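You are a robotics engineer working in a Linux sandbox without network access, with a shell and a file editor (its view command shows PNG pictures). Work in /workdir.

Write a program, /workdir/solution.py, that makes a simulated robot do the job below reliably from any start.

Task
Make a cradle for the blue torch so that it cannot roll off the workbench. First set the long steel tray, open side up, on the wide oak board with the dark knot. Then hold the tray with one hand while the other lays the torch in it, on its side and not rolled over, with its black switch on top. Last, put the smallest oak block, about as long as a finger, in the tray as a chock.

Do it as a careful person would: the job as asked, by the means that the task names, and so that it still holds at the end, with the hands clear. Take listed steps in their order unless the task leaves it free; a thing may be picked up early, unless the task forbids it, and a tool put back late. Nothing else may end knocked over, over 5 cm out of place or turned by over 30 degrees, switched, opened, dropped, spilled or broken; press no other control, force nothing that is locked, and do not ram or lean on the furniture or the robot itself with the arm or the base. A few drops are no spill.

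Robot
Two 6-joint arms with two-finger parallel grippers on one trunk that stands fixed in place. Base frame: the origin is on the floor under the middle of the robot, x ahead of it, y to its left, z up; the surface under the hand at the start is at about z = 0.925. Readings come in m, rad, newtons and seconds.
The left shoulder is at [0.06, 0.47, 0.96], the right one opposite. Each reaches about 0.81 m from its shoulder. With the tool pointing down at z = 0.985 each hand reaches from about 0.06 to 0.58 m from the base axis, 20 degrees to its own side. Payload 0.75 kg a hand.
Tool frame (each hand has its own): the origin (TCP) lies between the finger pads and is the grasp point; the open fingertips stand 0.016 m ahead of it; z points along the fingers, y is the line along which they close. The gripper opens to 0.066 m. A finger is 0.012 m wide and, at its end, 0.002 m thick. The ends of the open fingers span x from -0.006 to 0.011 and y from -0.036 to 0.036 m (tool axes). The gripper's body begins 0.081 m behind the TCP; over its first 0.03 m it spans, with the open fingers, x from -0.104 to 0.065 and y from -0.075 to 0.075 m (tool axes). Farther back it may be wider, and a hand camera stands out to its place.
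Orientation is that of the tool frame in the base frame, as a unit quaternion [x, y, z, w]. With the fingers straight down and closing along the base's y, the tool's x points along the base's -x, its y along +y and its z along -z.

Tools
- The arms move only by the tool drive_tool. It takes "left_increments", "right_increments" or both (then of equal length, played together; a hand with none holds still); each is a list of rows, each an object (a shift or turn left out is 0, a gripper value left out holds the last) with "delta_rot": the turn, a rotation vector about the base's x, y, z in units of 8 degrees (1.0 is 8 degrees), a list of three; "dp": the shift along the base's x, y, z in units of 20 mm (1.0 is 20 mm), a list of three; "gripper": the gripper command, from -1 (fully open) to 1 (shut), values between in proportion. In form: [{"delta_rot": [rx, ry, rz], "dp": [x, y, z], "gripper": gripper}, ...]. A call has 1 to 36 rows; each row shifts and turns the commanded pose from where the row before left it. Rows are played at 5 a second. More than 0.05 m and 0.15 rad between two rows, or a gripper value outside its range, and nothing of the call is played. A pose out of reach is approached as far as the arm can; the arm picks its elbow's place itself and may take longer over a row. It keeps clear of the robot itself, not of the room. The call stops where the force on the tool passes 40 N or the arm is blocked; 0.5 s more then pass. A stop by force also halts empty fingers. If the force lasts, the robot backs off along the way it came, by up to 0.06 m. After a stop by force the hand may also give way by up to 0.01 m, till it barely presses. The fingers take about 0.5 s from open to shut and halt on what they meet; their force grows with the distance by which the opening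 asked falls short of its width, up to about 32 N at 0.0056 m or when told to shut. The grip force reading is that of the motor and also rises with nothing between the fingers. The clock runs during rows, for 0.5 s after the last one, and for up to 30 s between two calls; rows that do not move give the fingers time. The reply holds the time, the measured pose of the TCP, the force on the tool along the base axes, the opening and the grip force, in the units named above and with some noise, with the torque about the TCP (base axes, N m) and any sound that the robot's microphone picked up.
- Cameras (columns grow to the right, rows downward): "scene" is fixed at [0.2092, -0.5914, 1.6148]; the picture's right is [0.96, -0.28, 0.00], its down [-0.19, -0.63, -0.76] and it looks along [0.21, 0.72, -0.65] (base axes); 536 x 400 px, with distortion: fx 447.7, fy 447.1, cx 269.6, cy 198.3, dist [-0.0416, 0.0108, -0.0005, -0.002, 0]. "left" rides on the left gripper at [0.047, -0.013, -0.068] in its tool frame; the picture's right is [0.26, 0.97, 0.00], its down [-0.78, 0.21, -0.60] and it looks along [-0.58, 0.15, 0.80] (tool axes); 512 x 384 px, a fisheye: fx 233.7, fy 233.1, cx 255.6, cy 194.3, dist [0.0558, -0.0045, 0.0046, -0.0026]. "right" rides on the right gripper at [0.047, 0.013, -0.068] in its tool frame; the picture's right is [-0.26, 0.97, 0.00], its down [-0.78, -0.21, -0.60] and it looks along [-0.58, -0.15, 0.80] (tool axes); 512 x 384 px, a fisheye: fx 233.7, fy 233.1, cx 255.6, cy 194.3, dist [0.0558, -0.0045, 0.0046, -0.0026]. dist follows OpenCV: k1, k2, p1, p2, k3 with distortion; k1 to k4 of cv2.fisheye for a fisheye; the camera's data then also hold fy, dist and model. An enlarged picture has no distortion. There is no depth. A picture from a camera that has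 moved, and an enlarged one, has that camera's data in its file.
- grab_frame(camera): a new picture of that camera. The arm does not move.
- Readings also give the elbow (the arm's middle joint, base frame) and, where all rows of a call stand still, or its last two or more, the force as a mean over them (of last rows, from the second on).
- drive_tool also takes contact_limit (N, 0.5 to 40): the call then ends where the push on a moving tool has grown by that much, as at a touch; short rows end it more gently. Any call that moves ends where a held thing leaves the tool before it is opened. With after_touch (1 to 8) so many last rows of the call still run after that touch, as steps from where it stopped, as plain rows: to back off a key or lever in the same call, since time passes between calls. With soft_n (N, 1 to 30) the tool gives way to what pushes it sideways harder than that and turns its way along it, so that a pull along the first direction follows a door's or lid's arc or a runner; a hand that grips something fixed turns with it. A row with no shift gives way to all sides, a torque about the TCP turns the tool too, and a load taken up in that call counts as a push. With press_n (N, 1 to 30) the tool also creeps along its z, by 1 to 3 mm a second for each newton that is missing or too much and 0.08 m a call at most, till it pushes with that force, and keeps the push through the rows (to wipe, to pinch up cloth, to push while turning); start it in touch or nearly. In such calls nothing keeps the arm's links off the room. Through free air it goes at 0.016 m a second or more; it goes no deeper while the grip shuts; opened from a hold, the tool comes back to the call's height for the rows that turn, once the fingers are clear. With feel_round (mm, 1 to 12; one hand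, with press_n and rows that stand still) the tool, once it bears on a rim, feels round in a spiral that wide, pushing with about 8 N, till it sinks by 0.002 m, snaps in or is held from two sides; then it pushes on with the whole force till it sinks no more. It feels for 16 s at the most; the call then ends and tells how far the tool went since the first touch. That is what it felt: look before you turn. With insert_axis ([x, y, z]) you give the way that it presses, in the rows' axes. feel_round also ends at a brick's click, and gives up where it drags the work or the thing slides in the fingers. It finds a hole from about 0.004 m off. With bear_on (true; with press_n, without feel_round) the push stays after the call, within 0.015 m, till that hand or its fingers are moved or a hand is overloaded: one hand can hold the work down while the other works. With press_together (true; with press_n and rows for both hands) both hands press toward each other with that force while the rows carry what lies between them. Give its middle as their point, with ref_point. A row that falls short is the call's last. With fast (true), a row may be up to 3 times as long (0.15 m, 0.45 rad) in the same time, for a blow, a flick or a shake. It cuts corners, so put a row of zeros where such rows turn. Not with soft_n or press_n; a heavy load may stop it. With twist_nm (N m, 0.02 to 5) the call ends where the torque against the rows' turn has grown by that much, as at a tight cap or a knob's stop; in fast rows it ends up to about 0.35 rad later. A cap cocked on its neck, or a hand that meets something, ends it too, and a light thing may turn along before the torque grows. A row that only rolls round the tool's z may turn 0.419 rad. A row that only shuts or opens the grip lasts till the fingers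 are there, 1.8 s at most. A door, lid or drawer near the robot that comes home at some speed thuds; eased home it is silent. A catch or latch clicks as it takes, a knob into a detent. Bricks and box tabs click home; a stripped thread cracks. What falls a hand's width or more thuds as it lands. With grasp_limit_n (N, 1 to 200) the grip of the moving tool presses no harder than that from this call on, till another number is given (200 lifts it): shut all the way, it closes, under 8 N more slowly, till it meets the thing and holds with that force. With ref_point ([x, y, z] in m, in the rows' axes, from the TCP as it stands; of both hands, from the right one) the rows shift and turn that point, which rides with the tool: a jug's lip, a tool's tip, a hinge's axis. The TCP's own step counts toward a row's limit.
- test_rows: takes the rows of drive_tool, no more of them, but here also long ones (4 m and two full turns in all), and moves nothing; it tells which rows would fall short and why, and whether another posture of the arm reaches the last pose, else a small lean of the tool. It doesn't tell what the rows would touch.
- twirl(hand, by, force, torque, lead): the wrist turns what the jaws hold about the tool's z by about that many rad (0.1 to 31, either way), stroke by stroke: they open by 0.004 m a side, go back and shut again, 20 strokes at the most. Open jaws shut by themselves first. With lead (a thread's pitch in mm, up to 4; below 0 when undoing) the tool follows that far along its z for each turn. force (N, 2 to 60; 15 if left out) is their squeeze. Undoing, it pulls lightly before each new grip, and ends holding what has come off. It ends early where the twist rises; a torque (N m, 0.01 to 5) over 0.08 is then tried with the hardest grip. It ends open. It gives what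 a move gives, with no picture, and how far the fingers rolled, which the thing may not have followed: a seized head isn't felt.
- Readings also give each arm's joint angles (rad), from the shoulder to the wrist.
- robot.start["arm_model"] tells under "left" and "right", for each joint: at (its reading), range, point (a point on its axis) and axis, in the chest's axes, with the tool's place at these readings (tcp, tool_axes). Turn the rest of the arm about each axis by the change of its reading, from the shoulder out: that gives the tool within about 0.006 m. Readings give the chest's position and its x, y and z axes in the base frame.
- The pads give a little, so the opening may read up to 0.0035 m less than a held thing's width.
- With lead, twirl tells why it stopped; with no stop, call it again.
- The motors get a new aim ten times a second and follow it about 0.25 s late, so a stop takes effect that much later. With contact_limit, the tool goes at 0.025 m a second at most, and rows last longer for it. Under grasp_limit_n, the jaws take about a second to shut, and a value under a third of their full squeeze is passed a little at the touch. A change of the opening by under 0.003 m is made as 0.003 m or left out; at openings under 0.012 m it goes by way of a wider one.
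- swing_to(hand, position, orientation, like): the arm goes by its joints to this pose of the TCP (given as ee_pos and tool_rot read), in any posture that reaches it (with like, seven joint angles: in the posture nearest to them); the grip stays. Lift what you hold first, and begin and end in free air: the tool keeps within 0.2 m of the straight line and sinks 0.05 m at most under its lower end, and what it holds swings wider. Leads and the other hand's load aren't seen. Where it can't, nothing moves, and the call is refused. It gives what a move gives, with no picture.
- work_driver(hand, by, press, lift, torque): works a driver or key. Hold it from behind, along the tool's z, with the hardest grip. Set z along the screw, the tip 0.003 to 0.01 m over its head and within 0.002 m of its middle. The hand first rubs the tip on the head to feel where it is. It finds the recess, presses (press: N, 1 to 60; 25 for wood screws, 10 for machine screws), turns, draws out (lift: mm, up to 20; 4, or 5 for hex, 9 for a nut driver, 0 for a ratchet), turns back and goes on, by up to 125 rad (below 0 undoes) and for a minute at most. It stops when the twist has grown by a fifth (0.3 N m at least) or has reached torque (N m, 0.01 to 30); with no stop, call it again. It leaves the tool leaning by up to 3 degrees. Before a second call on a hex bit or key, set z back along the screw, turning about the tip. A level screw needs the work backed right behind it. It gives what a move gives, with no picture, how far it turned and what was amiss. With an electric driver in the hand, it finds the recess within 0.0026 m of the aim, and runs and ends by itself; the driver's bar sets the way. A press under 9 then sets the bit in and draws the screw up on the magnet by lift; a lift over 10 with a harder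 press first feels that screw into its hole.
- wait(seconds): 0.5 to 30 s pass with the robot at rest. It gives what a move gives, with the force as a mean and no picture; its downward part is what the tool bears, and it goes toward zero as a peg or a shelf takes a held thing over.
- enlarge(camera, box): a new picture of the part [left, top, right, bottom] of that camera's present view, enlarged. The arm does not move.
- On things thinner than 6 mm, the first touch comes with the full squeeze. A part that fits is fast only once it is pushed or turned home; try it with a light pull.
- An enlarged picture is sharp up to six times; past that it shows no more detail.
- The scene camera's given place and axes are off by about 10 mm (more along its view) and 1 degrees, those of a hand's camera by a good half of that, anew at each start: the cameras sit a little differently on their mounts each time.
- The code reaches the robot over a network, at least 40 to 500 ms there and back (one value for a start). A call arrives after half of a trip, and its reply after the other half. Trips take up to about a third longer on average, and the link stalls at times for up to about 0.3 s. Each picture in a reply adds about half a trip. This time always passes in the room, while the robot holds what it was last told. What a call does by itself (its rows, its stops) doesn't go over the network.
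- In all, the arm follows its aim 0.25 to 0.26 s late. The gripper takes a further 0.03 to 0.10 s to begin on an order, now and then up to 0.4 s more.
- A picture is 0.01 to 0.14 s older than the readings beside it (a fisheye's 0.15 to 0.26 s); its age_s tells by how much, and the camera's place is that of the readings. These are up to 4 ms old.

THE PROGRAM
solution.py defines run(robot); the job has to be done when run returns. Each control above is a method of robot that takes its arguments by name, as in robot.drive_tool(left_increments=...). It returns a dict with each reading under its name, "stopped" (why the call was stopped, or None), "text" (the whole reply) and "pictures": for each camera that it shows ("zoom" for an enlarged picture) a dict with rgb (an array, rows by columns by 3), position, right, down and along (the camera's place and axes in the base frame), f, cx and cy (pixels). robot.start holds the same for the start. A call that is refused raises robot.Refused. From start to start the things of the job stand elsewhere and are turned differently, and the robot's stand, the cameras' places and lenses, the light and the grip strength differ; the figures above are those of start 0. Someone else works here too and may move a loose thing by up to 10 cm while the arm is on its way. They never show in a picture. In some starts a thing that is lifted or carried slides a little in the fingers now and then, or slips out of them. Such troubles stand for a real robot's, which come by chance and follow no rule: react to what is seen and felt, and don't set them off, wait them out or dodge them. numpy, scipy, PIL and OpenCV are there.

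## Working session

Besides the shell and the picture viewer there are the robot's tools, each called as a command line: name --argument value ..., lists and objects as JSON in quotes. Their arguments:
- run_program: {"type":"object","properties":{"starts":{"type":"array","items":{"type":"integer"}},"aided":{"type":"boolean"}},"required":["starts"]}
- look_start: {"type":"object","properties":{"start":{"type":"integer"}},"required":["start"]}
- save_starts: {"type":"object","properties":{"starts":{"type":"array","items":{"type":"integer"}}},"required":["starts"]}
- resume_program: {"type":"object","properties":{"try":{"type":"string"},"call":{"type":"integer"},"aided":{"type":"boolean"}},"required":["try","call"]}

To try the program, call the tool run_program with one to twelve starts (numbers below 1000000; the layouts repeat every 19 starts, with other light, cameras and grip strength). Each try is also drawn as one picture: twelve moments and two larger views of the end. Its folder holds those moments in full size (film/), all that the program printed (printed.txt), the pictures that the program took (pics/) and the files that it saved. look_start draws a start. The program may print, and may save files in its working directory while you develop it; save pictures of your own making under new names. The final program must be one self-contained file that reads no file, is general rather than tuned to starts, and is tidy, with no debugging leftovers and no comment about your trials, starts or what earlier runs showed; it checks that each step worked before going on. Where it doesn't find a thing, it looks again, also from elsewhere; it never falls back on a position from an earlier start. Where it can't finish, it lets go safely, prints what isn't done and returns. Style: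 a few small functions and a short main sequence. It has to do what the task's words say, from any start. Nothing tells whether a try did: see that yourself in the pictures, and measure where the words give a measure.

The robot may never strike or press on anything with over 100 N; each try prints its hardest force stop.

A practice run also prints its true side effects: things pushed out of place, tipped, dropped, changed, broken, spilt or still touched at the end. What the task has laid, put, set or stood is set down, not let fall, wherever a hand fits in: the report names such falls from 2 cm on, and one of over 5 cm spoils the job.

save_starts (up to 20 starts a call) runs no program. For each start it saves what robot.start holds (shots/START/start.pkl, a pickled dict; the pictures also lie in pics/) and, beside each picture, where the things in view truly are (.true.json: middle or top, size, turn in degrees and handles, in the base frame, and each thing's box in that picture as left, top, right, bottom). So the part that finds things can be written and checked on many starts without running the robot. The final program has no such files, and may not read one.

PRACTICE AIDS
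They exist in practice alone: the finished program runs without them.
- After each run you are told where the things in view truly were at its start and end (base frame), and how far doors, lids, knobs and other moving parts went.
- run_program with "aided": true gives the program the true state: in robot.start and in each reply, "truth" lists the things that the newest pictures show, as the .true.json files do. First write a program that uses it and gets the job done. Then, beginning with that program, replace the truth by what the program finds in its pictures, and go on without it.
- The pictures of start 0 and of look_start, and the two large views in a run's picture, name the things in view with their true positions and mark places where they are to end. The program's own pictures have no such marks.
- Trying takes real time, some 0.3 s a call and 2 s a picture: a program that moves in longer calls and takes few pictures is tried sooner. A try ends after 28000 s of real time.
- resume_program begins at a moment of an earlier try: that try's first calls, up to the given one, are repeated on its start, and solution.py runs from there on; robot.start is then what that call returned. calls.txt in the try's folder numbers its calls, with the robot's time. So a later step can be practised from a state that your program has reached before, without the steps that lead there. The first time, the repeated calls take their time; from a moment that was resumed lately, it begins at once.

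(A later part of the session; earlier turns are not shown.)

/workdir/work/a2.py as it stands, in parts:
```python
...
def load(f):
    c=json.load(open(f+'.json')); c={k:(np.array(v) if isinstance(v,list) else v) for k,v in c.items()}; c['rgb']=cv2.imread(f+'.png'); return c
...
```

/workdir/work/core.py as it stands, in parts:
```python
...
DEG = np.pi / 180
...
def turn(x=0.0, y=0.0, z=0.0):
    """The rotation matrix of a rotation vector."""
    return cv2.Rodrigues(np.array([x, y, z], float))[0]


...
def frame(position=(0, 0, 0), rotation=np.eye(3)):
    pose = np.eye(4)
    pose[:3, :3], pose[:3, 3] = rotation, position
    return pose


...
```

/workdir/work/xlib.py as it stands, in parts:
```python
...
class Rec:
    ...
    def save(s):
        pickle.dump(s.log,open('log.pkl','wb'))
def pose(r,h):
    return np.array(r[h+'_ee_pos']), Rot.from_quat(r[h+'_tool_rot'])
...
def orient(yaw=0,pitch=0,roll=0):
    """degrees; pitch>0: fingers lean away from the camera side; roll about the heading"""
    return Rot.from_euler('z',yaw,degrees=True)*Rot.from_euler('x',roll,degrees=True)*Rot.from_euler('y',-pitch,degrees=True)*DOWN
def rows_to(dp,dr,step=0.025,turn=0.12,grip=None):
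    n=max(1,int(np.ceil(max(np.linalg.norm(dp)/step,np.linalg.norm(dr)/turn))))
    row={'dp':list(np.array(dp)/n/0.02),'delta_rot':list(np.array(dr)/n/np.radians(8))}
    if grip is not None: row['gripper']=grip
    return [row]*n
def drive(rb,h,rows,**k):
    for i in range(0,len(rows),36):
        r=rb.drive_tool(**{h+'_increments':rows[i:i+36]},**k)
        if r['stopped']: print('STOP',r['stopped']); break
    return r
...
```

```bash
cd /workdir; cat > work/a6.py <<'E'
import sys; sys.path.insert(0,'work')
from core import *
import pickle
np.set_printoptions(precision=1,suppress=True,linewidth=200)
def ik(S,T):
    W=T[:3,3]-0.2*T[:3,2]-S; az=np.arctan2(W[1],W[0]); r=np.hypot(*W[:2]); D=np.linalg.norm(W); e=np.arctan2(r,W[2]); L1,L2=0.30585,0.3
    q2=e-np.arccos(min(1,(L1**2+D*D-L2**2)/(2*L1*D)))-0.196; f=e+np.arccos(min(1,(L2**2+D*D-L1**2)/(2*L2*D)))
    M=(turn(z=az)@turn(y=f)).T@T[:3,:3]
    return np.array([az,q2,f-q2,np.arctan2(M[1,2],M[0,2]),np.arccos(M[2,2]),np.arctan2(M[2,1],-M[2,0])])
def tool(r,h): return frame(r[h+'_ee_pos'],Rotation.from_quat(r[h+'_tool_rot']).as_matrix())
log=pickle.load(open(f'runs/{sys.argv[1]}/log.pkl','rb'))
for h,S in (('left',np.array([.06,.47,.96])),('right',np.array([.06,-.47,.96]))):
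    aim=tool(log[0][2],h); print(h,ik(S,aim)*1000,np.delete(log[0][2][h+'_joint angles'],2)*1000); prev=ik(S,aim); n=0
    for name,k,r in log[1:]:
        if name=='drive_tool' and h+'_increments' in k:
            for row in k[h+'_increments']:
                aim=frame(aim[:3,3]+0.02*np.array(row.get('dp',[0,0,0])),turn(*np.array(row.get('delta_rot',[0,0,0]))*8*DEG)@aim[:3,:3])
            if r['stopped']: break
            q=ik(S,tool(r,h)); n+=1
            if h=='left' or n<4 or n>30: print(h,'dq',(q-prev)*1000,'lag',(ik(S,aim)-q)*1000,'mm',(aim[:3,3]-tool(r,h)[:3,3])*1000)
            prev=q
E
python3 work/a6.py 003_start18
```

```text
left [ 828.9 -256.1 1618.     1.4 1810.7  827.2] [-827. -258. 1621.   -2. 1808. -827.]
left dq [-1345.4   607.8  -660.1     5.4    34.1 -1336. ] lag [  3.5  -6.3   5.9  -8.6 -13.4  -4.7] mm [ 0.9 -0.6  1.1]
left dq [-1.5  3.9 -6.1  1.2 -4.  -7.2] lag [  7.9 -14.6  13.9 -16.5 -19.9  -2.3] mm [0.4 0.2 2.5]
left dq [ 53.8 132.3 -46.9  -7.1 -93.8  45.9] lag [  8.2   1.1  -9.7 -18.3  -9.2   5. ] mm [ 3.2 -1.1  2.4]
left dq [  0.8  19.5 -31.4  -0.9   4.7   2.7] lag [  7.9  -1.1  -6.5 -18.4  -1.2   8.5] mm [ 1.1 -0.2  2.5]
left dq [  26.  -109.6  339.4  -65.4 -339.8  820.2] lag [  6.3 -37.3  -1.2 -14.7   1.2  13.5] mm [-1.6  1.  19. ]
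left dq [  0.2 -42.2  13.7  -0.9 -15.3   9.6] lag [  3.9 -39.2   1.8  -8.5  -1.3   3.1] mm [-2.4  1.4 18.8]
left dq [ 126.6   94.6 -294.5 -139.6  283.7  858.6] lag [  0.5   6.3 -22.5   2.7  20.4   5.5] mm [-0.   0.9  3.4]
left dq [-10.6  22.4  -0.7  33.8  -0.2   4.9] lag [-4.   3.8 -8.5  8.9  8.9  4.5] mm [-0.3 -0.1  0.3]
left dq [ -438.2    43.2  -145.9   174.9   -87.  -1183.8] lag [  2.4  -3.7  -4.4 -10.2   2.2  -6.5] mm [-0.8 -0.3  3.4]
left dq [ -0.7   3.1   8.6  -3.5 -18.4 -20.3] lag [  6.1 -21.7   6.3 -17.    1.7  -0.2] mm [-2.7  2.4  9.5]
left dq [ -34.4  -28.8  240.4    1.6 -444.4  -32.2] lag [  0.4 -49.    8.9 -12.7 -10.9   2. ] mm [-4.1  1.2 26.2]
left dq [ -7.6 -23.8   5.5  10.6 -17.7  -9.6] lag [  2.4 -47.1  -2.8 -16.   -1.9   6. ] mm [-3.9  1.9 28.9]
left dq [   17.6   -74.8   -36.5    45.9   251.3 -1556. ] lag [  7.7 -65.5  35.  -14.4 -37.3  -0.7] mm [-3.7  5.4 24.9]
left dq [ 29.3 -54.9  88.5 -67.1 -91.6  21.7] lag [  9.9 -62.4  46.2 -22.1 -45.8  16.5] mm [-3.9  5.2 19.7]
left dq [ 193.8 -124.7  378.5   37.7  174.4 -567.1] lag [  8.8 -54.7  34.9  -8.5 -26.5  -2.4] mm [-3.8  4.7 12.4]
left dq [ 12.7   0.3  12.  -25.6   1.8   0.1] lag [  8.9 -44.1  32.7 -10.9 -36.1  -1.1] mm [-1.4  2.7  8.7]
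left dq [ -74.  -145.3  251.   190.8 -345.3 1421.8] lag [  5.4 -35.8   5.9 -21.4 -10.   23.7] mm [-2.1 -0.5 12.8]
left dq [-20.2 -23.   22.6  35.2 -31.7 -13.7] lag [  1.8 -33.4   6.2 -12.5 -14.1   5.6] mm [-1.5 -1.  12.1]
right [1057.9  412.7  734.    -0.7 2008.3 1055.5] [1058.  412.  737.    2. 2007. 1056.]
right dq [-279.6  -29.3  188.6   15.  -153.  -789.1] lag [  7.1 -13.8   2.5 -14.2  -8.5  -4.7] mm [-0.7  0.   5.5]
right dq [ -0.2  -2.6   2.3 -10.7  -5.3  -9.4] lag [ 14.5 -24.7   2.5 -17.9 -11.7   0.1] mm [-3.2  1.2 10.5]
right dq [ 9.5 -9.   0.9 -5.1 -0.6 -0.1] lag [ 12.5 -26.2   0.7 -16.7 -13.8   5. ] mm [-2.5  0.9 11.7]
right dq [ 0.2 -1.1  3.1  1.  -0.3  0.5] lag [ 10.8 -10.3  24.2 -17.5 -18.2   2.6] mm [-1.4  0.8 -2.2]
right dq [ 0.7  2.8  0.7 -0.5  3.7  0.5] lag [ 11.8 -16.5  28.9 -17.  -23.8   3.7] mm [-2.   0.9 -0.7]
right dq [ 2.6 -4.3 18.4  0.2 -9.6  0.7] lag [ 10.8 -15.6  15.7 -17.3 -16.1   4.6] mm [-1.7  0.5  2.6]
right dq [ 109.5  156.6 -199.7  -21.4 -202.  -143.5] lag [ 11.8   8.2  -5.1 -24.6 -20.1   1.7] mm [ 2.3  5.2 -1.5]
right dq [  2.5  25.4 -24.8  -6.4  -4.   -3.5] lag [ 11.7  18.1 -27.1 -25.7  -1.8  -0.2] mm [ 2.2  4.8 -0.5]
right dq [  28.9  194.8 -105.1  -44.2 -331.6   24.5] lag [ 11.4  17.6 -30.6 -30.3  -6.4  16.9] mm [2.1 5.2 1.8]
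right dq [  4.3  -2.1   4.7  -8.6 -24.1  15.9] lag [  8.3  13.7 -29.  -24.    7.5  11.5] mm [1.  2.4 2.2]
right dq [  -8.4   77.7  -15.8   48.  -141.   -91.1] lag [  2.1  30.3 -61.4 -20.3  19.9   5.5] mm [4.6 2.1 2.6]
right dq [ -7.8   7.3 -11.7   5.6  -0.4 -11.1] lag [  4.3  45.6 -93.1 -21.6  39.6   7.2] mm [3.9 3.1 2.8]
right dq [  -2.8  142.9 -205.1   -0.8   56.2   -3.5] lag [   0.6   51.1 -121.9  -19.7  -15.     0.9] mm [21.4 22.5 23. ]
right dq [ -0.9 -17.  -36.1   2.3  14.8  -2.5] lag [  -2.2   61.8  -85.9  -20.9 -101.4    1.5] mm [39.4 42.6 18.8]
right dq [   3.9 -403.5  431.1 -126.1  293.9 1405.5] lag [  29.5  256.8 -517.  -129.4  228.   -29.4] mm [35.5 36.3 35.4]
right dq [-12.4 -42.1  28.4  28.3  -2.3  -0.8] lag [  32.7  272.9 -545.4 -131.3  225.2  -24. ] mm [35.6 37.1 34.9]
right dq [  72.2  220.8 -477.7 -222.9  332.5  678.7] lag [   7.1   84.1  -67.7 -120.9  240.6  560.7] mm [37.7 41.5 30.8]
right dq [  0.6  19.5 -45.2  -6.8  35.6  37.3] lag [  -42.     85.6   -22.4    45.1   348.7 -5130.5] mm [41.2 48.5 25.5]
```

```bash
cd /workdir; cat > solution.py <<'E'
import sys; sys.path.insert(0,'/workdir/work')
from xlib import *
np.set_printoptions(precision=1,suppress=True,linewidth=200)
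def run(robot):
    rb=Rec(robot); h='left'; ap,aR=pose(rb.last,h)
    k=0
    for p,o,st in [([0.45,0.25,1.10],(0,0),.025),([0.5,0.25,1.02],(-45,10),.025),([0.47,0.05,1.05],(-45,30),.025),([0.47,0.05,1.01],(-45,30),.008),([0.47,0.05,1.06],(-45,30),.008),([0.42,0.25,1.05],(0,0),.025),([0.42,0.25,1.01],(0,0),.008),([0.425,0.255,0.99],(0,0),.004),([0.42,0.25,1.05],(0,0),.008)]:
        p=np.array(p); R=orient(*o)
        r=drive(rb,h,rows_to(p-ap,(R*aR.inv()).as_rotvec(),st)); ap,aR=p,R
        out=[]
        for i in range(7):
            p1,R1=pose(r,h); out.append(f"{(p1-p)*1000} {np.degrees((R1*R.inv()).magnitude()):.1f} F{r[h+'_ft_force'][2]:.0f}")
            if k%2: r=rb.wait(seconds=1.0)
            else: r=rb.drive_tool(left_increments=[{}]*3)
        k+=1
        print('wait ' if k%2==0 else 'zeros',' | '.join(out))
    rb.save()
E
```

```text
(no output)
```

run_program --starts '[18,7]' --aided true

```text
start 18: the program ran to its end; ended at 108 s after 72 calls; force stops 0; side effects: none; picture: runs/007_start18/film.png
truly, at the start (base frame, m): magnetic parts tray middle [0.521, 0.248, 0.937], turned -90.0 degrees; thick oak sample middle [0.478, 0.049, 0.944], turned -102.0 degrees; torch middle [0.421, -0.226, 0.947], turned 3.0 degrees; magnet tray top [0.521, 0.248, 0.929], turned -90.0 degrees; oak scrap middle [0.594, -0.112, 0.935], turned 114.0 degrees; box of wood screws middle [0.465, 0.576, 0.951], turned -90.0 degrees; long oak offcut middle [0.592, 0.733, 0.944], turned -104.0 degrees; orbital sander middle [0.586, 0.491, 0.995], turned 50.0 degrees
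truly, at the end (base frame, m): magnetic parts tray middle [0.521, 0.248, 0.937], turned -90.0 degrees; thick oak sample middle [0.478, 0.049, 0.944], turned -102.0 degrees; torch middle [0.421, -0.226, 0.947], turned 3.0 degrees; magnet tray top [0.521, 0.248, 0.929], turned -90.0 degrees; oak scrap middle [0.594, -0.112, 0.935], turned 114.0 degrees; orbital sander middle [0.586, 0.491, 0.995], turned 50.0 degrees; wood router middle [0.744, 0.164, 1.039], turned -70.0 degrees; box of wood screws middle [0.465, 0.576, 0.951], turned -90.0 degrees
zeros [-1.   1.9 -2.7] 1.2 F-11 | [-0.1  1.4 -2.5] 1.1 F-10 | [-0.1  1.2 -2.4] 1.1 F-9 | [ 0.   1.2 -2.3] 1.1 F-6 | [ 0.1  1.2 -2.3] 1.1 F-6 | [ 0.1  1.1 -2.4] 1.1 F-4 | [ 0.2  1.1 -2.4] 1.1 F-3
wait  [-0.8 -1.1 -7. ] 1.1 F6 | [-0.8 -1.  -7.5] 1.0 F5 | [-0.9 -0.9 -7.8] 1.0 F5 | [-0.9 -0.8 -8. ] 1.0 F3 | [-0.9 -0.7 -8.2] 1.0 F3 | [-0.9 -0.6 -8.3] 1.0 F2 | [-0.9 -0.6 -8.3] 1.0 F2
zeros [-1.3  2.9 -6.6] 1.2 F-5 | [-0.9  1.8 -6.2] 1.3 F-4 | [-0.9  1.5 -6.1] 1.3 F-3 | [-0.8  1.3 -6. ] 1.2 F-2 | [-0.8  1.  -6.1] 1.2 F-1 | [-0.7  0.8 -6.1] 1.2 F-2 | [-0.7  0.7 -6.1] 1.1 F-1
wait  [-0.1 -0.5 -6.5] 1.0 F6 | [-0.2 -0.3 -7.6] 1.1 F5 | [-0.2 -0.2 -8. ] 1.0 F4 | [-0.1 -0.2 -8.4] 1.0 F4 | [-0.1 -0.2 -8.7] 1.0 F2 | [-0.3 -0.3 -9. ] 1.0 F2 | [-0.3 -0.2 -9.2] 1.0 F0
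zeros [ 0.1  0.5 -6.1] 0.9 F-8 | [ 0.2  0.2 -5.9] 0.9 F-7 | [ 0.2  0.1 -5.8] 0.9 F-6 | [ 0.2  0.  -5.7] 0.9 F-6 | [ 0.4 -0.4 -5.9] 0.9 F-5 | [ 0.4 -0.6 -5.9] 0.9 F-4 | [ 0.4 -0.7 -5.9] 0.9 F-4
wait  [  2.4  -5.2 -16.2] 2.2 F3 | [  1.9  -4.2 -16.6] 2.3 F2 | [  1.7  -4.  -16.5] 2.3 F1 | [  1.6  -3.8 -16.3] 2.3 F2 | [  1.3  -3.6 -16.1] 2.3 F0 | [  1.2  -3.4 -15.9] 2.3 F-0 | [  1.1  -3.3 -15.7] 2.3 F0
zeros [ -0.2  -1.5 -12.1] 2.2 F3 | [ -0.2  -1.4 -12.4] 2.2 F4 | [ -0.3  -1.3 -12.4] 2.2 F4 | [ -0.4  -1.2 -12.4] 2.2 F2 | [ -0.4  -1.1 -12.4] 2.2 F3 | [ -0.5  -1.  -12.4] 2.2 F1 | [ -0.4  -0.9 -12.6] 2.2 F2
wait  [-1.2 -1.6 -4.2] 1.4 F4 | [-1.2 -1.5 -4.6] 1.4 F4 | [-1.4 -1.5 -4.8] 1.4 F4 | [-1.5 -1.4 -5. ] 1.4 F3 | [-1.5 -1.3 -5.2] 1.4 F1 | [-1.5 -1.2 -5.3] 1.4 F2 | [-1.5 -1.1 -5.6] 1.4 F2
zeros [  1.1  -0.5 -14.6] 2.2 F-7 | [  1.2  -0.6 -14.1] 2.2 F-7 | [  1.2  -0.8 -13.7] 2.2 F-7 | [  1.2  -0.8 -13.5] 2.2 F-5 | [  1.2  -0.8 -13.1] 2.0 F-5 | [  1.2  -1.  -12.8] 2.0 F-5 | [  1.2  -1.  -12.5] 2.0 F-3

start 7: the program ran to its end; ended at 120 s after 72 calls; force stops 0; side effects: none; picture: runs/007_start7/film.png
truly, at the start (base frame, m): magnetic parts tray middle [0.521, 0.248, 0.937], turned -90.0 degrees; thick oak sample middle [0.484, 0.036, 0.944], turned -99.0 degrees; torch middle [0.349, -0.125, 0.947], turned 12.0 degrees; magnet tray top [0.521, 0.248, 0.929], turned -90.0 degrees; oak scrap middle [0.522, -0.174, 0.935], turned -168.0 degrees; box of wood screws middle [0.465, 0.576, 0.951], turned -90.0 degrees; long oak offcut middle [0.593, 0.733, 0.944], turned -104.0 degrees; orbital sander middle [0.586, 0.491, 0.995], turned 50.0 degrees
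truly, at the end (base frame, m): magnetic parts tray middle [0.521, 0.248, 0.937], turned -90.0 degrees; thick oak sample middle [0.484, 0.036, 0.944], turned -99.0 degrees; torch middle [0.349, -0.125, 0.947], turned 12.0 degrees; magnet tray top [0.521, 0.248, 0.929], turned -90.0 degrees; oak scrap middle [0.522, -0.174, 0.935], turned -168.0 degrees; orbital sander middle [0.586, 0.491, 0.995], turned 50.0 degrees; wood router middle [0.744, 0.164, 1.039], turned -70.0 degrees; box of wood screws middle [0.465, 0.576, 0.951], turned -90.0 degrees
zeros [-1.8  1.3 -0.4] 0.9 F-12 | [-2.1  0.4 -0.2] 1.2 F-6 | [-2.   0.3 -0.2] 1.2 F-5 | [-1.9  0.2 -0.2] 1.1 F-4 | [-1.9  0.1 -0.2] 1.1 F-4 | [-1.8  0.  -0.2] 1.1 F-3 | [-1.7 -0.1 -0.3] 1.1 F-4
wait  [-2.5 -2.2  0.8] 1.0 F6 | [-2.3 -2.  -0.2] 0.9 F6 | [-2.3 -1.8 -0.6] 1.0 F4 | [-2.3 -1.9 -1.2] 0.9 F5 | [-2.3 -1.9 -1.5] 0.9 F4 | [-2.6 -1.9 -1.6] 1.0 F2 | [-2.6 -1.8 -1.9] 1.1 F3
zeros [-1.8  1.  -4.2] 1.0 F-8 | [-1.4  0.2 -4. ] 1.0 F-7 | [-1.3  0.1 -3.8] 1.0 F-5 | [-1.2 -0.1 -3.7] 1.0 F-4 | [-1.2 -0.3 -3.7] 0.9 F-4 | [-1.2 -0.5 -3.7] 0.9 F-4 | [-1.2 -0.6 -3.7] 0.9 F-3
wait  [-1.7 -0.3 -4.3] 1.1 F6 | [-1.8 -0.3 -5. ] 1.1 F3 | [-1.8 -0.3 -5.3] 1.2 F3 | [-1.8 -0.2 -5.9] 1.2 F2 | [-1.8 -0.2 -6.1] 1.2 F2 | [-1.8 -0.2 -6.4] 1.2 F2 | [-1.7 -0.1 -6.6] 1.2 F2
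zeros [-1.3  0.7 -7.8] 1.3 F-8 | [-1.6  0.5 -7.3] 1.2 F-2 | [-1.6  0.4 -7.3] 1.2 F-1 | [-1.6  0.3 -7.4] 1.2 F-0 | [-1.6  0.3 -7.4] 1.2 F-1 | [-1.6  0.2 -7.5] 1.2 F-1 | [-1.6  0.1 -7.5] 1.2 F0
wait  [  3.7  -5.2 -12.8] 2.4 F3 | [  3.2  -4.3 -13.1] 2.4 F2 | [  3.   -4.1 -13. ] 2.4 F2 | [  2.7  -3.9 -12.8] 2.4 F0 | [  2.4  -4.  -12.4] 2.4 F3 | [  2.2  -3.8 -12.2] 2.4 F3 | [  2.1  -3.6 -12. ] 2.4 F2
zeros [ -0.8  -1.9 -11.2] 2.5 F3 | [ -1.2  -1.7 -11.6] 2.6 F3 | [ -1.3  -1.6 -11.5] 2.6 F3 | [ -1.3  -1.4 -11.4] 2.5 F3 | [ -1.4  -1.4 -11.3] 2.5 F1 | [ -1.5  -1.3 -11.2] 2.5 F1 | [ -1.6  -1.3 -11.1] 2.5 F0
wait  [-3.6 -1.7 -4.5] 1.9 F4 | [-3.5 -1.4 -4.7] 1.9 F3 | [-3.5 -1.3 -4.8] 1.9 F2 | [-3.5 -1.2 -4.9] 1.9 F2 | [-3.4 -1.3 -5. ] 1.9 F2 | [-3.5 -1.2 -5. ] 1.9 F1 | [-3.4 -1.1 -5. ] 1.9 F2
zeros [ -0.4  -0.2 -15.5] 2.9 F-9 | [ -0.7  -0.2 -14.5] 2.8 F-8 | [ -0.5   0.  -14. ] 2.7 F-7 | [ -0.4  -0.1 -13.5] 2.6 F-5 | [ -0.5  -0.4 -13. ] 2.5 F-6 | [ -0.5  -0.5 -12.6] 2.5 F-4 | [ -0.7  -0.5 -12.1] 2.5 F-4
```

```bash
cd /workdir; cat $(ls -d runs/* | tail -2 | sed 's/$/\/printed.txt/') | tr -s ' '
```

```text
zeros [-1. 1.9 -2.7] 1.2 F-11 | [-0.1 1.4 -2.5] 1.1 F-10 | [-0.1 1.2 -2.4] 1.1 F-9 | [ 0. 1.2 -2.3] 1.1 F-6 | [ 0.1 1.2 -2.3] 1.1 F-6 | [ 0.1 1.1 -2.4] 1.1 F-4 | [ 0.2 1.1 -2.4] 1.1 F-3
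wait [-0.8 -1.1 -7. ] 1.1 F6 | [-0.8 -1. -7.5] 1.0 F5 | [-0.9 -0.9 -7.8] 1.0 F5 | [-0.9 -0.8 -8. ] 1.0 F3 | [-0.9 -0.7 -8.2] 1.0 F3 | [-0.9 -0.6 -8.3] 1.0 F2 | [-0.9 -0.6 -8.3] 1.0 F2
zeros [-1.3 2.9 -6.6] 1.2 F-5 | [-0.9 1.8 -6.2] 1.3 F-4 | [-0.9 1.5 -6.1] 1.3 F-3 | [-0.8 1.3 -6. ] 1.2 F-2 | [-0.8 1. -6.1] 1.2 F-1 | [-0.7 0.8 -6.1] 1.2 F-2 | [-0.7 0.7 -6.1] 1.1 F-1
wait [-0.1 -0.5 -6.5] 1.0 F6 | [-0.2 -0.3 -7.6] 1.1 F5 | [-0.2 -0.2 -8. ] 1.0 F4 | [-0.1 -0.2 -8.4] 1.0 F4 | [-0.1 -0.2 -8.7] 1.0 F2 | [-0.3 -0.3 -9. ] 1.0 F2 | [-0.3 -0.2 -9.2] 1.0 F0
zeros [ 0.1 0.5 -6.1] 0.9 F-8 | [ 0.2 0.2 -5.9] 0.9 F-7 | [ 0.2 0.1 -5.8] 0.9 F-6 | [ 0.2 0. -5.7] 0.9 F-6 | [ 0.4 -0.4 -5.9] 0.9 F-5 | [ 0.4 -0.6 -5.9] 0.9 F-4 | [ 0.4 -0.7 -5.9] 0.9 F-4
wait [ 2.4 -5.2 -16.2] 2.2 F3 | [ 1.9 -4.2 -16.6] 2.3 F2 | [ 1.7 -4. -16.5] 2.3 F1 | [ 1.6 -3.8 -16.3] 2.3 F2 | [ 1.3 -3.6 -16.1] 2.3 F0 | [ 1.2 -3.4 -15.9] 2.3 F-0 | [ 1.1 -3.3 -15.7] 2.3 F0
zeros [ -0.2 -1.5 -12.1] 2.2 F3 | [ -0.2 -1.4 -12.4] 2.2 F4 | [ -0.3 -1.3 -12.4] 2.2 F4 | [ -0.4 -1.2 -12.4] 2.2 F2 | [ -0.4 -1.1 -12.4] 2.2 F3 | [ -0.5 -1. -12.4] 2.2 F1 | [ -0.4 -0.9 -12.6] 2.2 F2
wait [-1.2 -1.6 -4.2] 1.4 F4 | [-1.2 -1.5 -4.6] 1.4 F4 | [-1.4 -1.5 -4.8] 1.4 F4 | [-1.5 -1.4 -5. ] 1.4 F3 | [-1.5 -1.3 -5.2] 1.4 F1 | [-1.5 -1.2 -5.3] 1.4 F2 | [-1.5 -1.1 -5.6] 1.4 F2
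zeros [ 1.1 -0.5 -14.6] 2.2 F-7 | [ 1.2 -0.6 -14.1] 2.2 F-7 | [ 1.2 -0.8 -13.7] 2.2 F-7 | [ 1.2 -0.8 -13.5] 2.2 F-5 | [ 1.2 -0.8 -13.1] 2.0 F-5 | [ 1.2 -1. -12.8] 2.0 F-5 | [ 1.2 -1. -12.5] 2.0 F-3
zeros [-1.8 1.3 -0.4] 0.9 F-12 | [-2.1 0.4 -0.2] 1.2 F-6 | [-2. 0.3 -0.2] 1.2 F-5 | [-1.9 0.2 -0.2] 1.1 F-4 | [-1.9 0.1 -0.2] 1.1 F-4 | [-1.8 0. -0.2] 1.1 F-3 | [-1.7 -0.1 -0.3] 1.1 F-4
wait [-2.5 -2.2 0.8] 1.0 F6 | [-2.3 -2. -0.2] 0.9 F6 | [-2.3 -1.8 -0.6] 1.0 F4 | [-2.3 -1.9 -1.2] 0.9 F5 | [-2.3 -1.9 -1.5] 0.9 F4 | [-2.6 -1.9 -1.6] 1.0 F2 | [-2.6 -1.8 -1.9] 1.1 F3
zeros [-1.8 1. -4.2] 1.0 F-8 | [-1.4 0.2 -4. ] 1.0 F-7 | [-1.3 0.1 -3.8] 1.0 F-5 | [-1.2 -0.1 -3.7] 1.0 F-4 | [-1.2 -0.3 -3.7] 0.9 F-4 | [-1.2 -0.5 -3.7] 0.9 F-4 | [-1.2 -0.6 -3.7] 0.9 F-3
wait [-1.7 -0.3 -4.3] 1.1 F6 | [-1.8 -0.3 -5. ] 1.1 F3 | [-1.8 -0.3 -5.3] 1.2 F3 | [-1.8 -0.2 -5.9] 1.2 F2 | [-1.8 -0.2 -6.1] 1.2 F2 | [-1.8 -0.2 -6.4] 1.2 F2 | [-1.7 -0.1 -6.6] 1.2 F2
zeros [-1.3 0.7 -7.8] 1.3 F-8 | [-1.6 0.5 -7.3] 1.2 F-2 | [-1.6 0.4 -7.3] 1.2 F-1 | [-1.6 0.3 -7.4] 1.2 F-0 | [-1.6 0.3 -7.4] 1.2 F-1 | [-1.6 0.2 -7.5] 1.2 F-1 | [-1.6 0.1 -7.5] 1.2 F0
wait [ 3.7 -5.2 -12.8] 2.4 F3 | [ 3.2 -4.3 -13.1] 2.4 F2 | [ 3. -4.1 -13. ] 2.4 F2 | [ 2.7 -3.9 -12.8] 2.4 F0 | [ 2.4 -4. -12.4] 2.4 F3 | [ 2.2 -3.8 -12.2] 2.4 F3 | [ 2.1 -3.6 -12. ] 2.4 F2
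zeros [ -0.8 -1.9 -11.2] 2.5 F3 | [ -1.2 -1.7 -11.6] 2.6 F3 | [ -1.3 -1.6 -11.5] 2.6 F3 | [ -1.3 -1.4 -11.4] 2.5 F3 | [ -1.4 -1.4 -11.3] 2.5 F1 | [ -1.5 -1.3 -11.2] 2.5 F1 | [ -1.6 -1.3 -11.1] 2.5 F0
wait [-3.6 -1.7 -4.5] 1.9 F4 | [-3.5 -1.4 -4.7] 1.9 F3 | [-3.5 -1.3 -4.8] 1.9 F2 | [-3.5 -1.2 -4.9] 1.9 F2 | [-3.4 -1.3 -5. ] 1.9 F2 | [-3.5 -1.2 -5. ] 1.9 F1 | [-3.4 -1.1 -5. ] 1.9 F2
zeros [ -0.4 -0.2 -15.5] 2.9 F-9 | [ -0.7 -0.2 -14.5] 2.8 F-8 | [ -0.5 0. -14. ] 2.7 F-7 | [ -0.4 -0.1 -13.5] 2.6 F-5 | [ -0.5 -0.4 -13. ] 2.5 F-6 | [ -0.5 -0.5 -12.6] 2.5 F-4 | [ -0.7 -0.5 -12.1] 2.5 F-4
```

```bash
cd /workdir && ls -la . src work runs && cat src/10_geometry.py
```

```text
.:
total 40
drwxr-xr-x  8 agent agent 4096 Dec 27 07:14 .
drwxr-xr-x 22 root  root  4096 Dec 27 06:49 ..
drwxr-xr-x  2 agent agent 4096 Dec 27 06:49 pics
drwxr-xr-x  7 agent agent 4096 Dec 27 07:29 runs
drwxr-xr-x 62 agent agent 4096 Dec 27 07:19 shots
-rw-r--r--  1 agent agent  977 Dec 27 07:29 solution.py
drwxr-xr-x  2 agent agent 4096 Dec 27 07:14 src
drwxr-xr-x  3 agent agent 4096 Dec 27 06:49 start0
drwxr-xr-x  3 agent agent 4096 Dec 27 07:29 work

runs:
total 28
drwxr-xr-x 7 agent agent 4096 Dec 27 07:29 .
drwxr-xr-x 8 agent agent 4096 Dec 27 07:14 ..
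drwxr-xr-x 4 agent agent 4096 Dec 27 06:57 002_start14
drwxr-xr-x 4 agent agent 4096 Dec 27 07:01 003_start18
drwxr-xr-x 4 agent agent 4096 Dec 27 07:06 004_start18
drwxr-xr-x 4 agent agent 4096 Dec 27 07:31 007_start18
drwxr-xr-x 4 agent agent 4096 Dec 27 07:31 007_start7

src:
total 28
drwxr-xr-x 2 agent agent 4096 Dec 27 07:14 .
drwxr-xr-x 8 agent agent 4096 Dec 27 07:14 ..
-rw-r--r-- 1 agent agent 5926 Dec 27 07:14 10_geometry.py
-rw-r--r-- 1 agent agent 8259 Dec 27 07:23 20_vision.py

work:
total 11124
drwxr-xr-x 3 agent agent    4096 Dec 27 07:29 .
drwxr-xr-x 8 agent agent    4096 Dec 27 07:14 ..
drwxr-xr-x 2 agent agent    4096 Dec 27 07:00 __pycache__
-rw-r--r-- 1 agent agent     663 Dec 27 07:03 a1.py
-rw-r--r-- 1 agent agent    1052 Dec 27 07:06 a2.py
-rw-r--r-- 1 agent agent     669 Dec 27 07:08 a3.py
-rw-r--r-- 1 agent agent    3280 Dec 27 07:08 a4.py
-rw-r--r-- 1 agent agent    2660 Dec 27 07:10 a5.py
-rw-r--r-- 1 agent agent    1375 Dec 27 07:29 a6.py
-rw-r--r-- 1 agent agent     314 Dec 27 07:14 build.py
-rw-r--r-- 1 agent agent   14184 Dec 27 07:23 core.py
-rw-r--r-- 1 agent agent 1907041 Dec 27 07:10 err_003_start18.pkl
-rw-r--r-- 1 agent agent 2180570 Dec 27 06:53 m0.png
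-rw-r--r-- 1 agent agent 2153743 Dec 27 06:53 m12.png
-rw-r--r-- 1 agent agent  764732 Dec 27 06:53 m18.png
-rw-r--r-- 1 agent agent 2195999 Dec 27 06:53 m6.png
-rw-r--r-- 1 agent agent     665 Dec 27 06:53 mont.py
-rw-r--r-- 1 agent agent    9747 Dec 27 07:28 o.txt
-rw-r--r-- 1 agent agent 2076183 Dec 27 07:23 s.png
-rw-r--r-- 1 agent agent     445 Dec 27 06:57 sheet.py
-rw-r--r-- 1 agent agent    1402 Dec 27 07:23 t_scene.py
-rw-r--r-- 1 agent agent     396 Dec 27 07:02 v1.py
-rw-r--r-- 1 agent agent     533 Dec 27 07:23 v2.py
-rw-r--r-- 1 agent agent    6952 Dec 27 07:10 vlib.py
-rw-r--r-- 1 agent agent    2183 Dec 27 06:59 xlib.py
"""Cradle a torch: tray onto the board, torch into the held tray, block beside it.

Things are found by fitting their outlines in the pictures. Each hand steers by its
own camera, because the arm's readings are several millimetres and degrees off.
"""
import itertools

import cv2
import numpy as np
from scipy.optimize import least_squares
from scipy.spatial import ConvexHull
from scipy.spatial.transform import Rotation

DEG = np.pi / 180
UP = np.array([0.0, 0.0, 1.0])
BENCH_Z = 0.925


class Trouble(Exception):
    """A step did not work."""


# ---------------------------------------------------------------- geometry

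def turn(x=0.0, y=0.0, z=0.0):
    """The rotation matrix of a rotation vector."""
    return cv2.Rodrigues(np.array([x, y, z], float))[0]


def turn_vector(matrix):
    return Rotation.from_matrix(matrix).as_rotvec()


def frame(position=(0, 0, 0), rotation=np.eye(3)):
    pose = np.eye(4)
    pose[:3, :3], pose[:3, 3] = rotation, position
    return pose


def flat(x, y, z, yaw):
    return frame((x, y, z), turn(z=yaw))


def inverse(pose):
    return frame(-pose[:3, :3].T @ pose[:3, 3], pose[:3, :3].T)


def apply(pose, points):
    return np.asarray(points, float) @ pose[:3, :3].T + pose[:3, 3]


def raised(pose, height):
    return frame(height * UP) @ pose


def about(point, rotation):
    """The motion that turns things about a point."""
    return frame(point - rotation @ point, rotation)


def yaw_of(pose):
    return np.arctan2(pose[1, 0], pose[0, 0])


def wrap(angle, period=2 * np.pi):
    return (angle + period / 2) % period - period / 2


def unit(vectors):
    return vectors / (np.linalg.norm(vectors, axis=-1, keepdims=True) + 1e-12)


def corners(xs, ys, zs):
    return np.array(list(itertools.product(xs, ys, zs)), float)


class Solid:
    """A convex body, given by points on it."""

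    def __init__(self, *points):
        self.points = np.vstack(points)
        hull = ConvexHull(self.points)
        self.planes = hull.equations
        self.faces = np.c_[np.repeat(np.arange(len(hull.simplices)), 3), hull.neighbors.ravel()]
        self.edges = hull.simplices[:, [[1, 2], [0, 2], [0, 1]]].reshape(-1, 2)

    def outline(self, eye, step):
        """Points on the outline seen from the eye, with their tangents and outward normals."""
        front = (self.planes[:, :3] @ eye + self.planes[:, 3] > 0)[self.faces]
        start, end = self.points[self.edges[front[:, 0] & ~front[:, 1]].T]
        lengths = np.linalg.norm(end - start, axis=1)
        ends = np.cumsum(lengths)
        along = np.arange(step / 2, lengths.sum(), step)
        edge = np.searchsorted(ends, along)
        tangents = unit(end - start)[edge]
        points = end[edge] - tangents * (ends[edge] - along)[:, None]
        normals = unit(np.cross(tangents, points - eye))
        normals *= np.sign(np.sum(normals * (points - self.points.mean(0)), 1))[:, None]
        return np.stack([points, tangents, normals])

    def hides(self, eye, points, margin, reach=1.0):
        """Whether the rays from the eye to the points pass through the body."""
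        slope = (points - eye) @ self.planes[:, :3].T + 1e-12
        crossing = (margin - self.planes[:, :3] @ eye - self.planes[:, 3]) / slope
        enters = np.where(slope < 0, crossing, 0).max(-1)
        leaves = np.where(slope > 0, crossing, reach).min(-1)
        return np.maximum(enters, 0) < np.minimum(leaves, reach)

    def distance(self, points):
        """How far the points lie outside the body, at least."""
        return (points @ self.planes[:, :3].T + self.planes[:, 3]).max(-1)


def rounded_ring(length, width, radius, z):
    angles = (np.linspace(0, 1, 6) + np.arange(4)[:, None]) * np.pi / 2
    centres = np.array([[1, 1], [-1, 1], [-1, -1], [1, -1]]) * [length / 2 - radius, width / 2 - radius]
    ring = centres[:, None] + radius * np.stack([np.cos(angles), np.sin(angles)], -1)
    return np.c_[ring.reshape(-1, 2), np.full(angles.size, z)]


def lathe(*profile):
    """Points on a body of revolution about x, from (x, radius) pairs."""
    angles = np.arange(24) * np.pi / 12
    return np.array([[x, r * np.cos(a), r * np.sin(a)] for x, r in profile for a in angles])


def slab(length, width, bottom, top):
    return Solid(corners((-length / 2, length / 2), (-width / 2, width / 2), (bottom, top)))


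# ---------------------------------------------------------------- the things

class Thing:
    """A thing's shape, lying along x with its foot at the origin, and how it shows."""

    def __init__(self, name, cue, level, solids, period=np.pi):
        self.name, self.cue, self.level, self.solids, self.period = name, cue, level, solids, period
        self.radius = max(np.linalg.norm(s.points[:, :2], axis=1).max() for s in solids)

    def outline(self, pose, eye):
        """Outline points, tangents and normals in the frame that pose and eye are given in."""
        eye, parts = apply(inverse(pose), eye), []
        for solid in self.solids:
            part = solid.outline(eye, self.radius / 30)
            for other in self.solids:
                if other is not solid:
                    part = part[:, ~other.hides(eye, part[0], -0.0003, reach=9)]
            parts.append(part)
        points, tangents, normals = np.concatenate(parts, 1) @ pose[:3, :3].T
        return points + pose[:3, 3], tangents, normals


TORCH_AXIS = frame((0, 0, 0.0193), turn(y=-2.9 * DEG))
TORCH = Thing("torch", "blue", 0.02, [
    Solid(apply(TORCH_AXIS, lathe((-0.0825, 0.013), (-0.0805, 0.015), (0.024, 0.015)))),
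    Solid(apply(TORCH_AXIS, lathe((0.021, 0.015), (0.042, 0.022), (0.0825, 0.022))))], 2 * np.pi)
TRAY = Thing("tray", "steel", 0.023, [
    Solid(rounded_ring(0.225, 0.125, 0.036, 0.0232), rounded_ring(0.207, 0.107, 0.027, 0.002))])
BOARD = Thing("board", "pale", 0.038, [slab(0.2, 0.14, 0.0378, 0.038)])
BLOCK = Thing("block", "pale", 0.02, [slab(0.06, 0.03, 0.0198, 0.02)])
```

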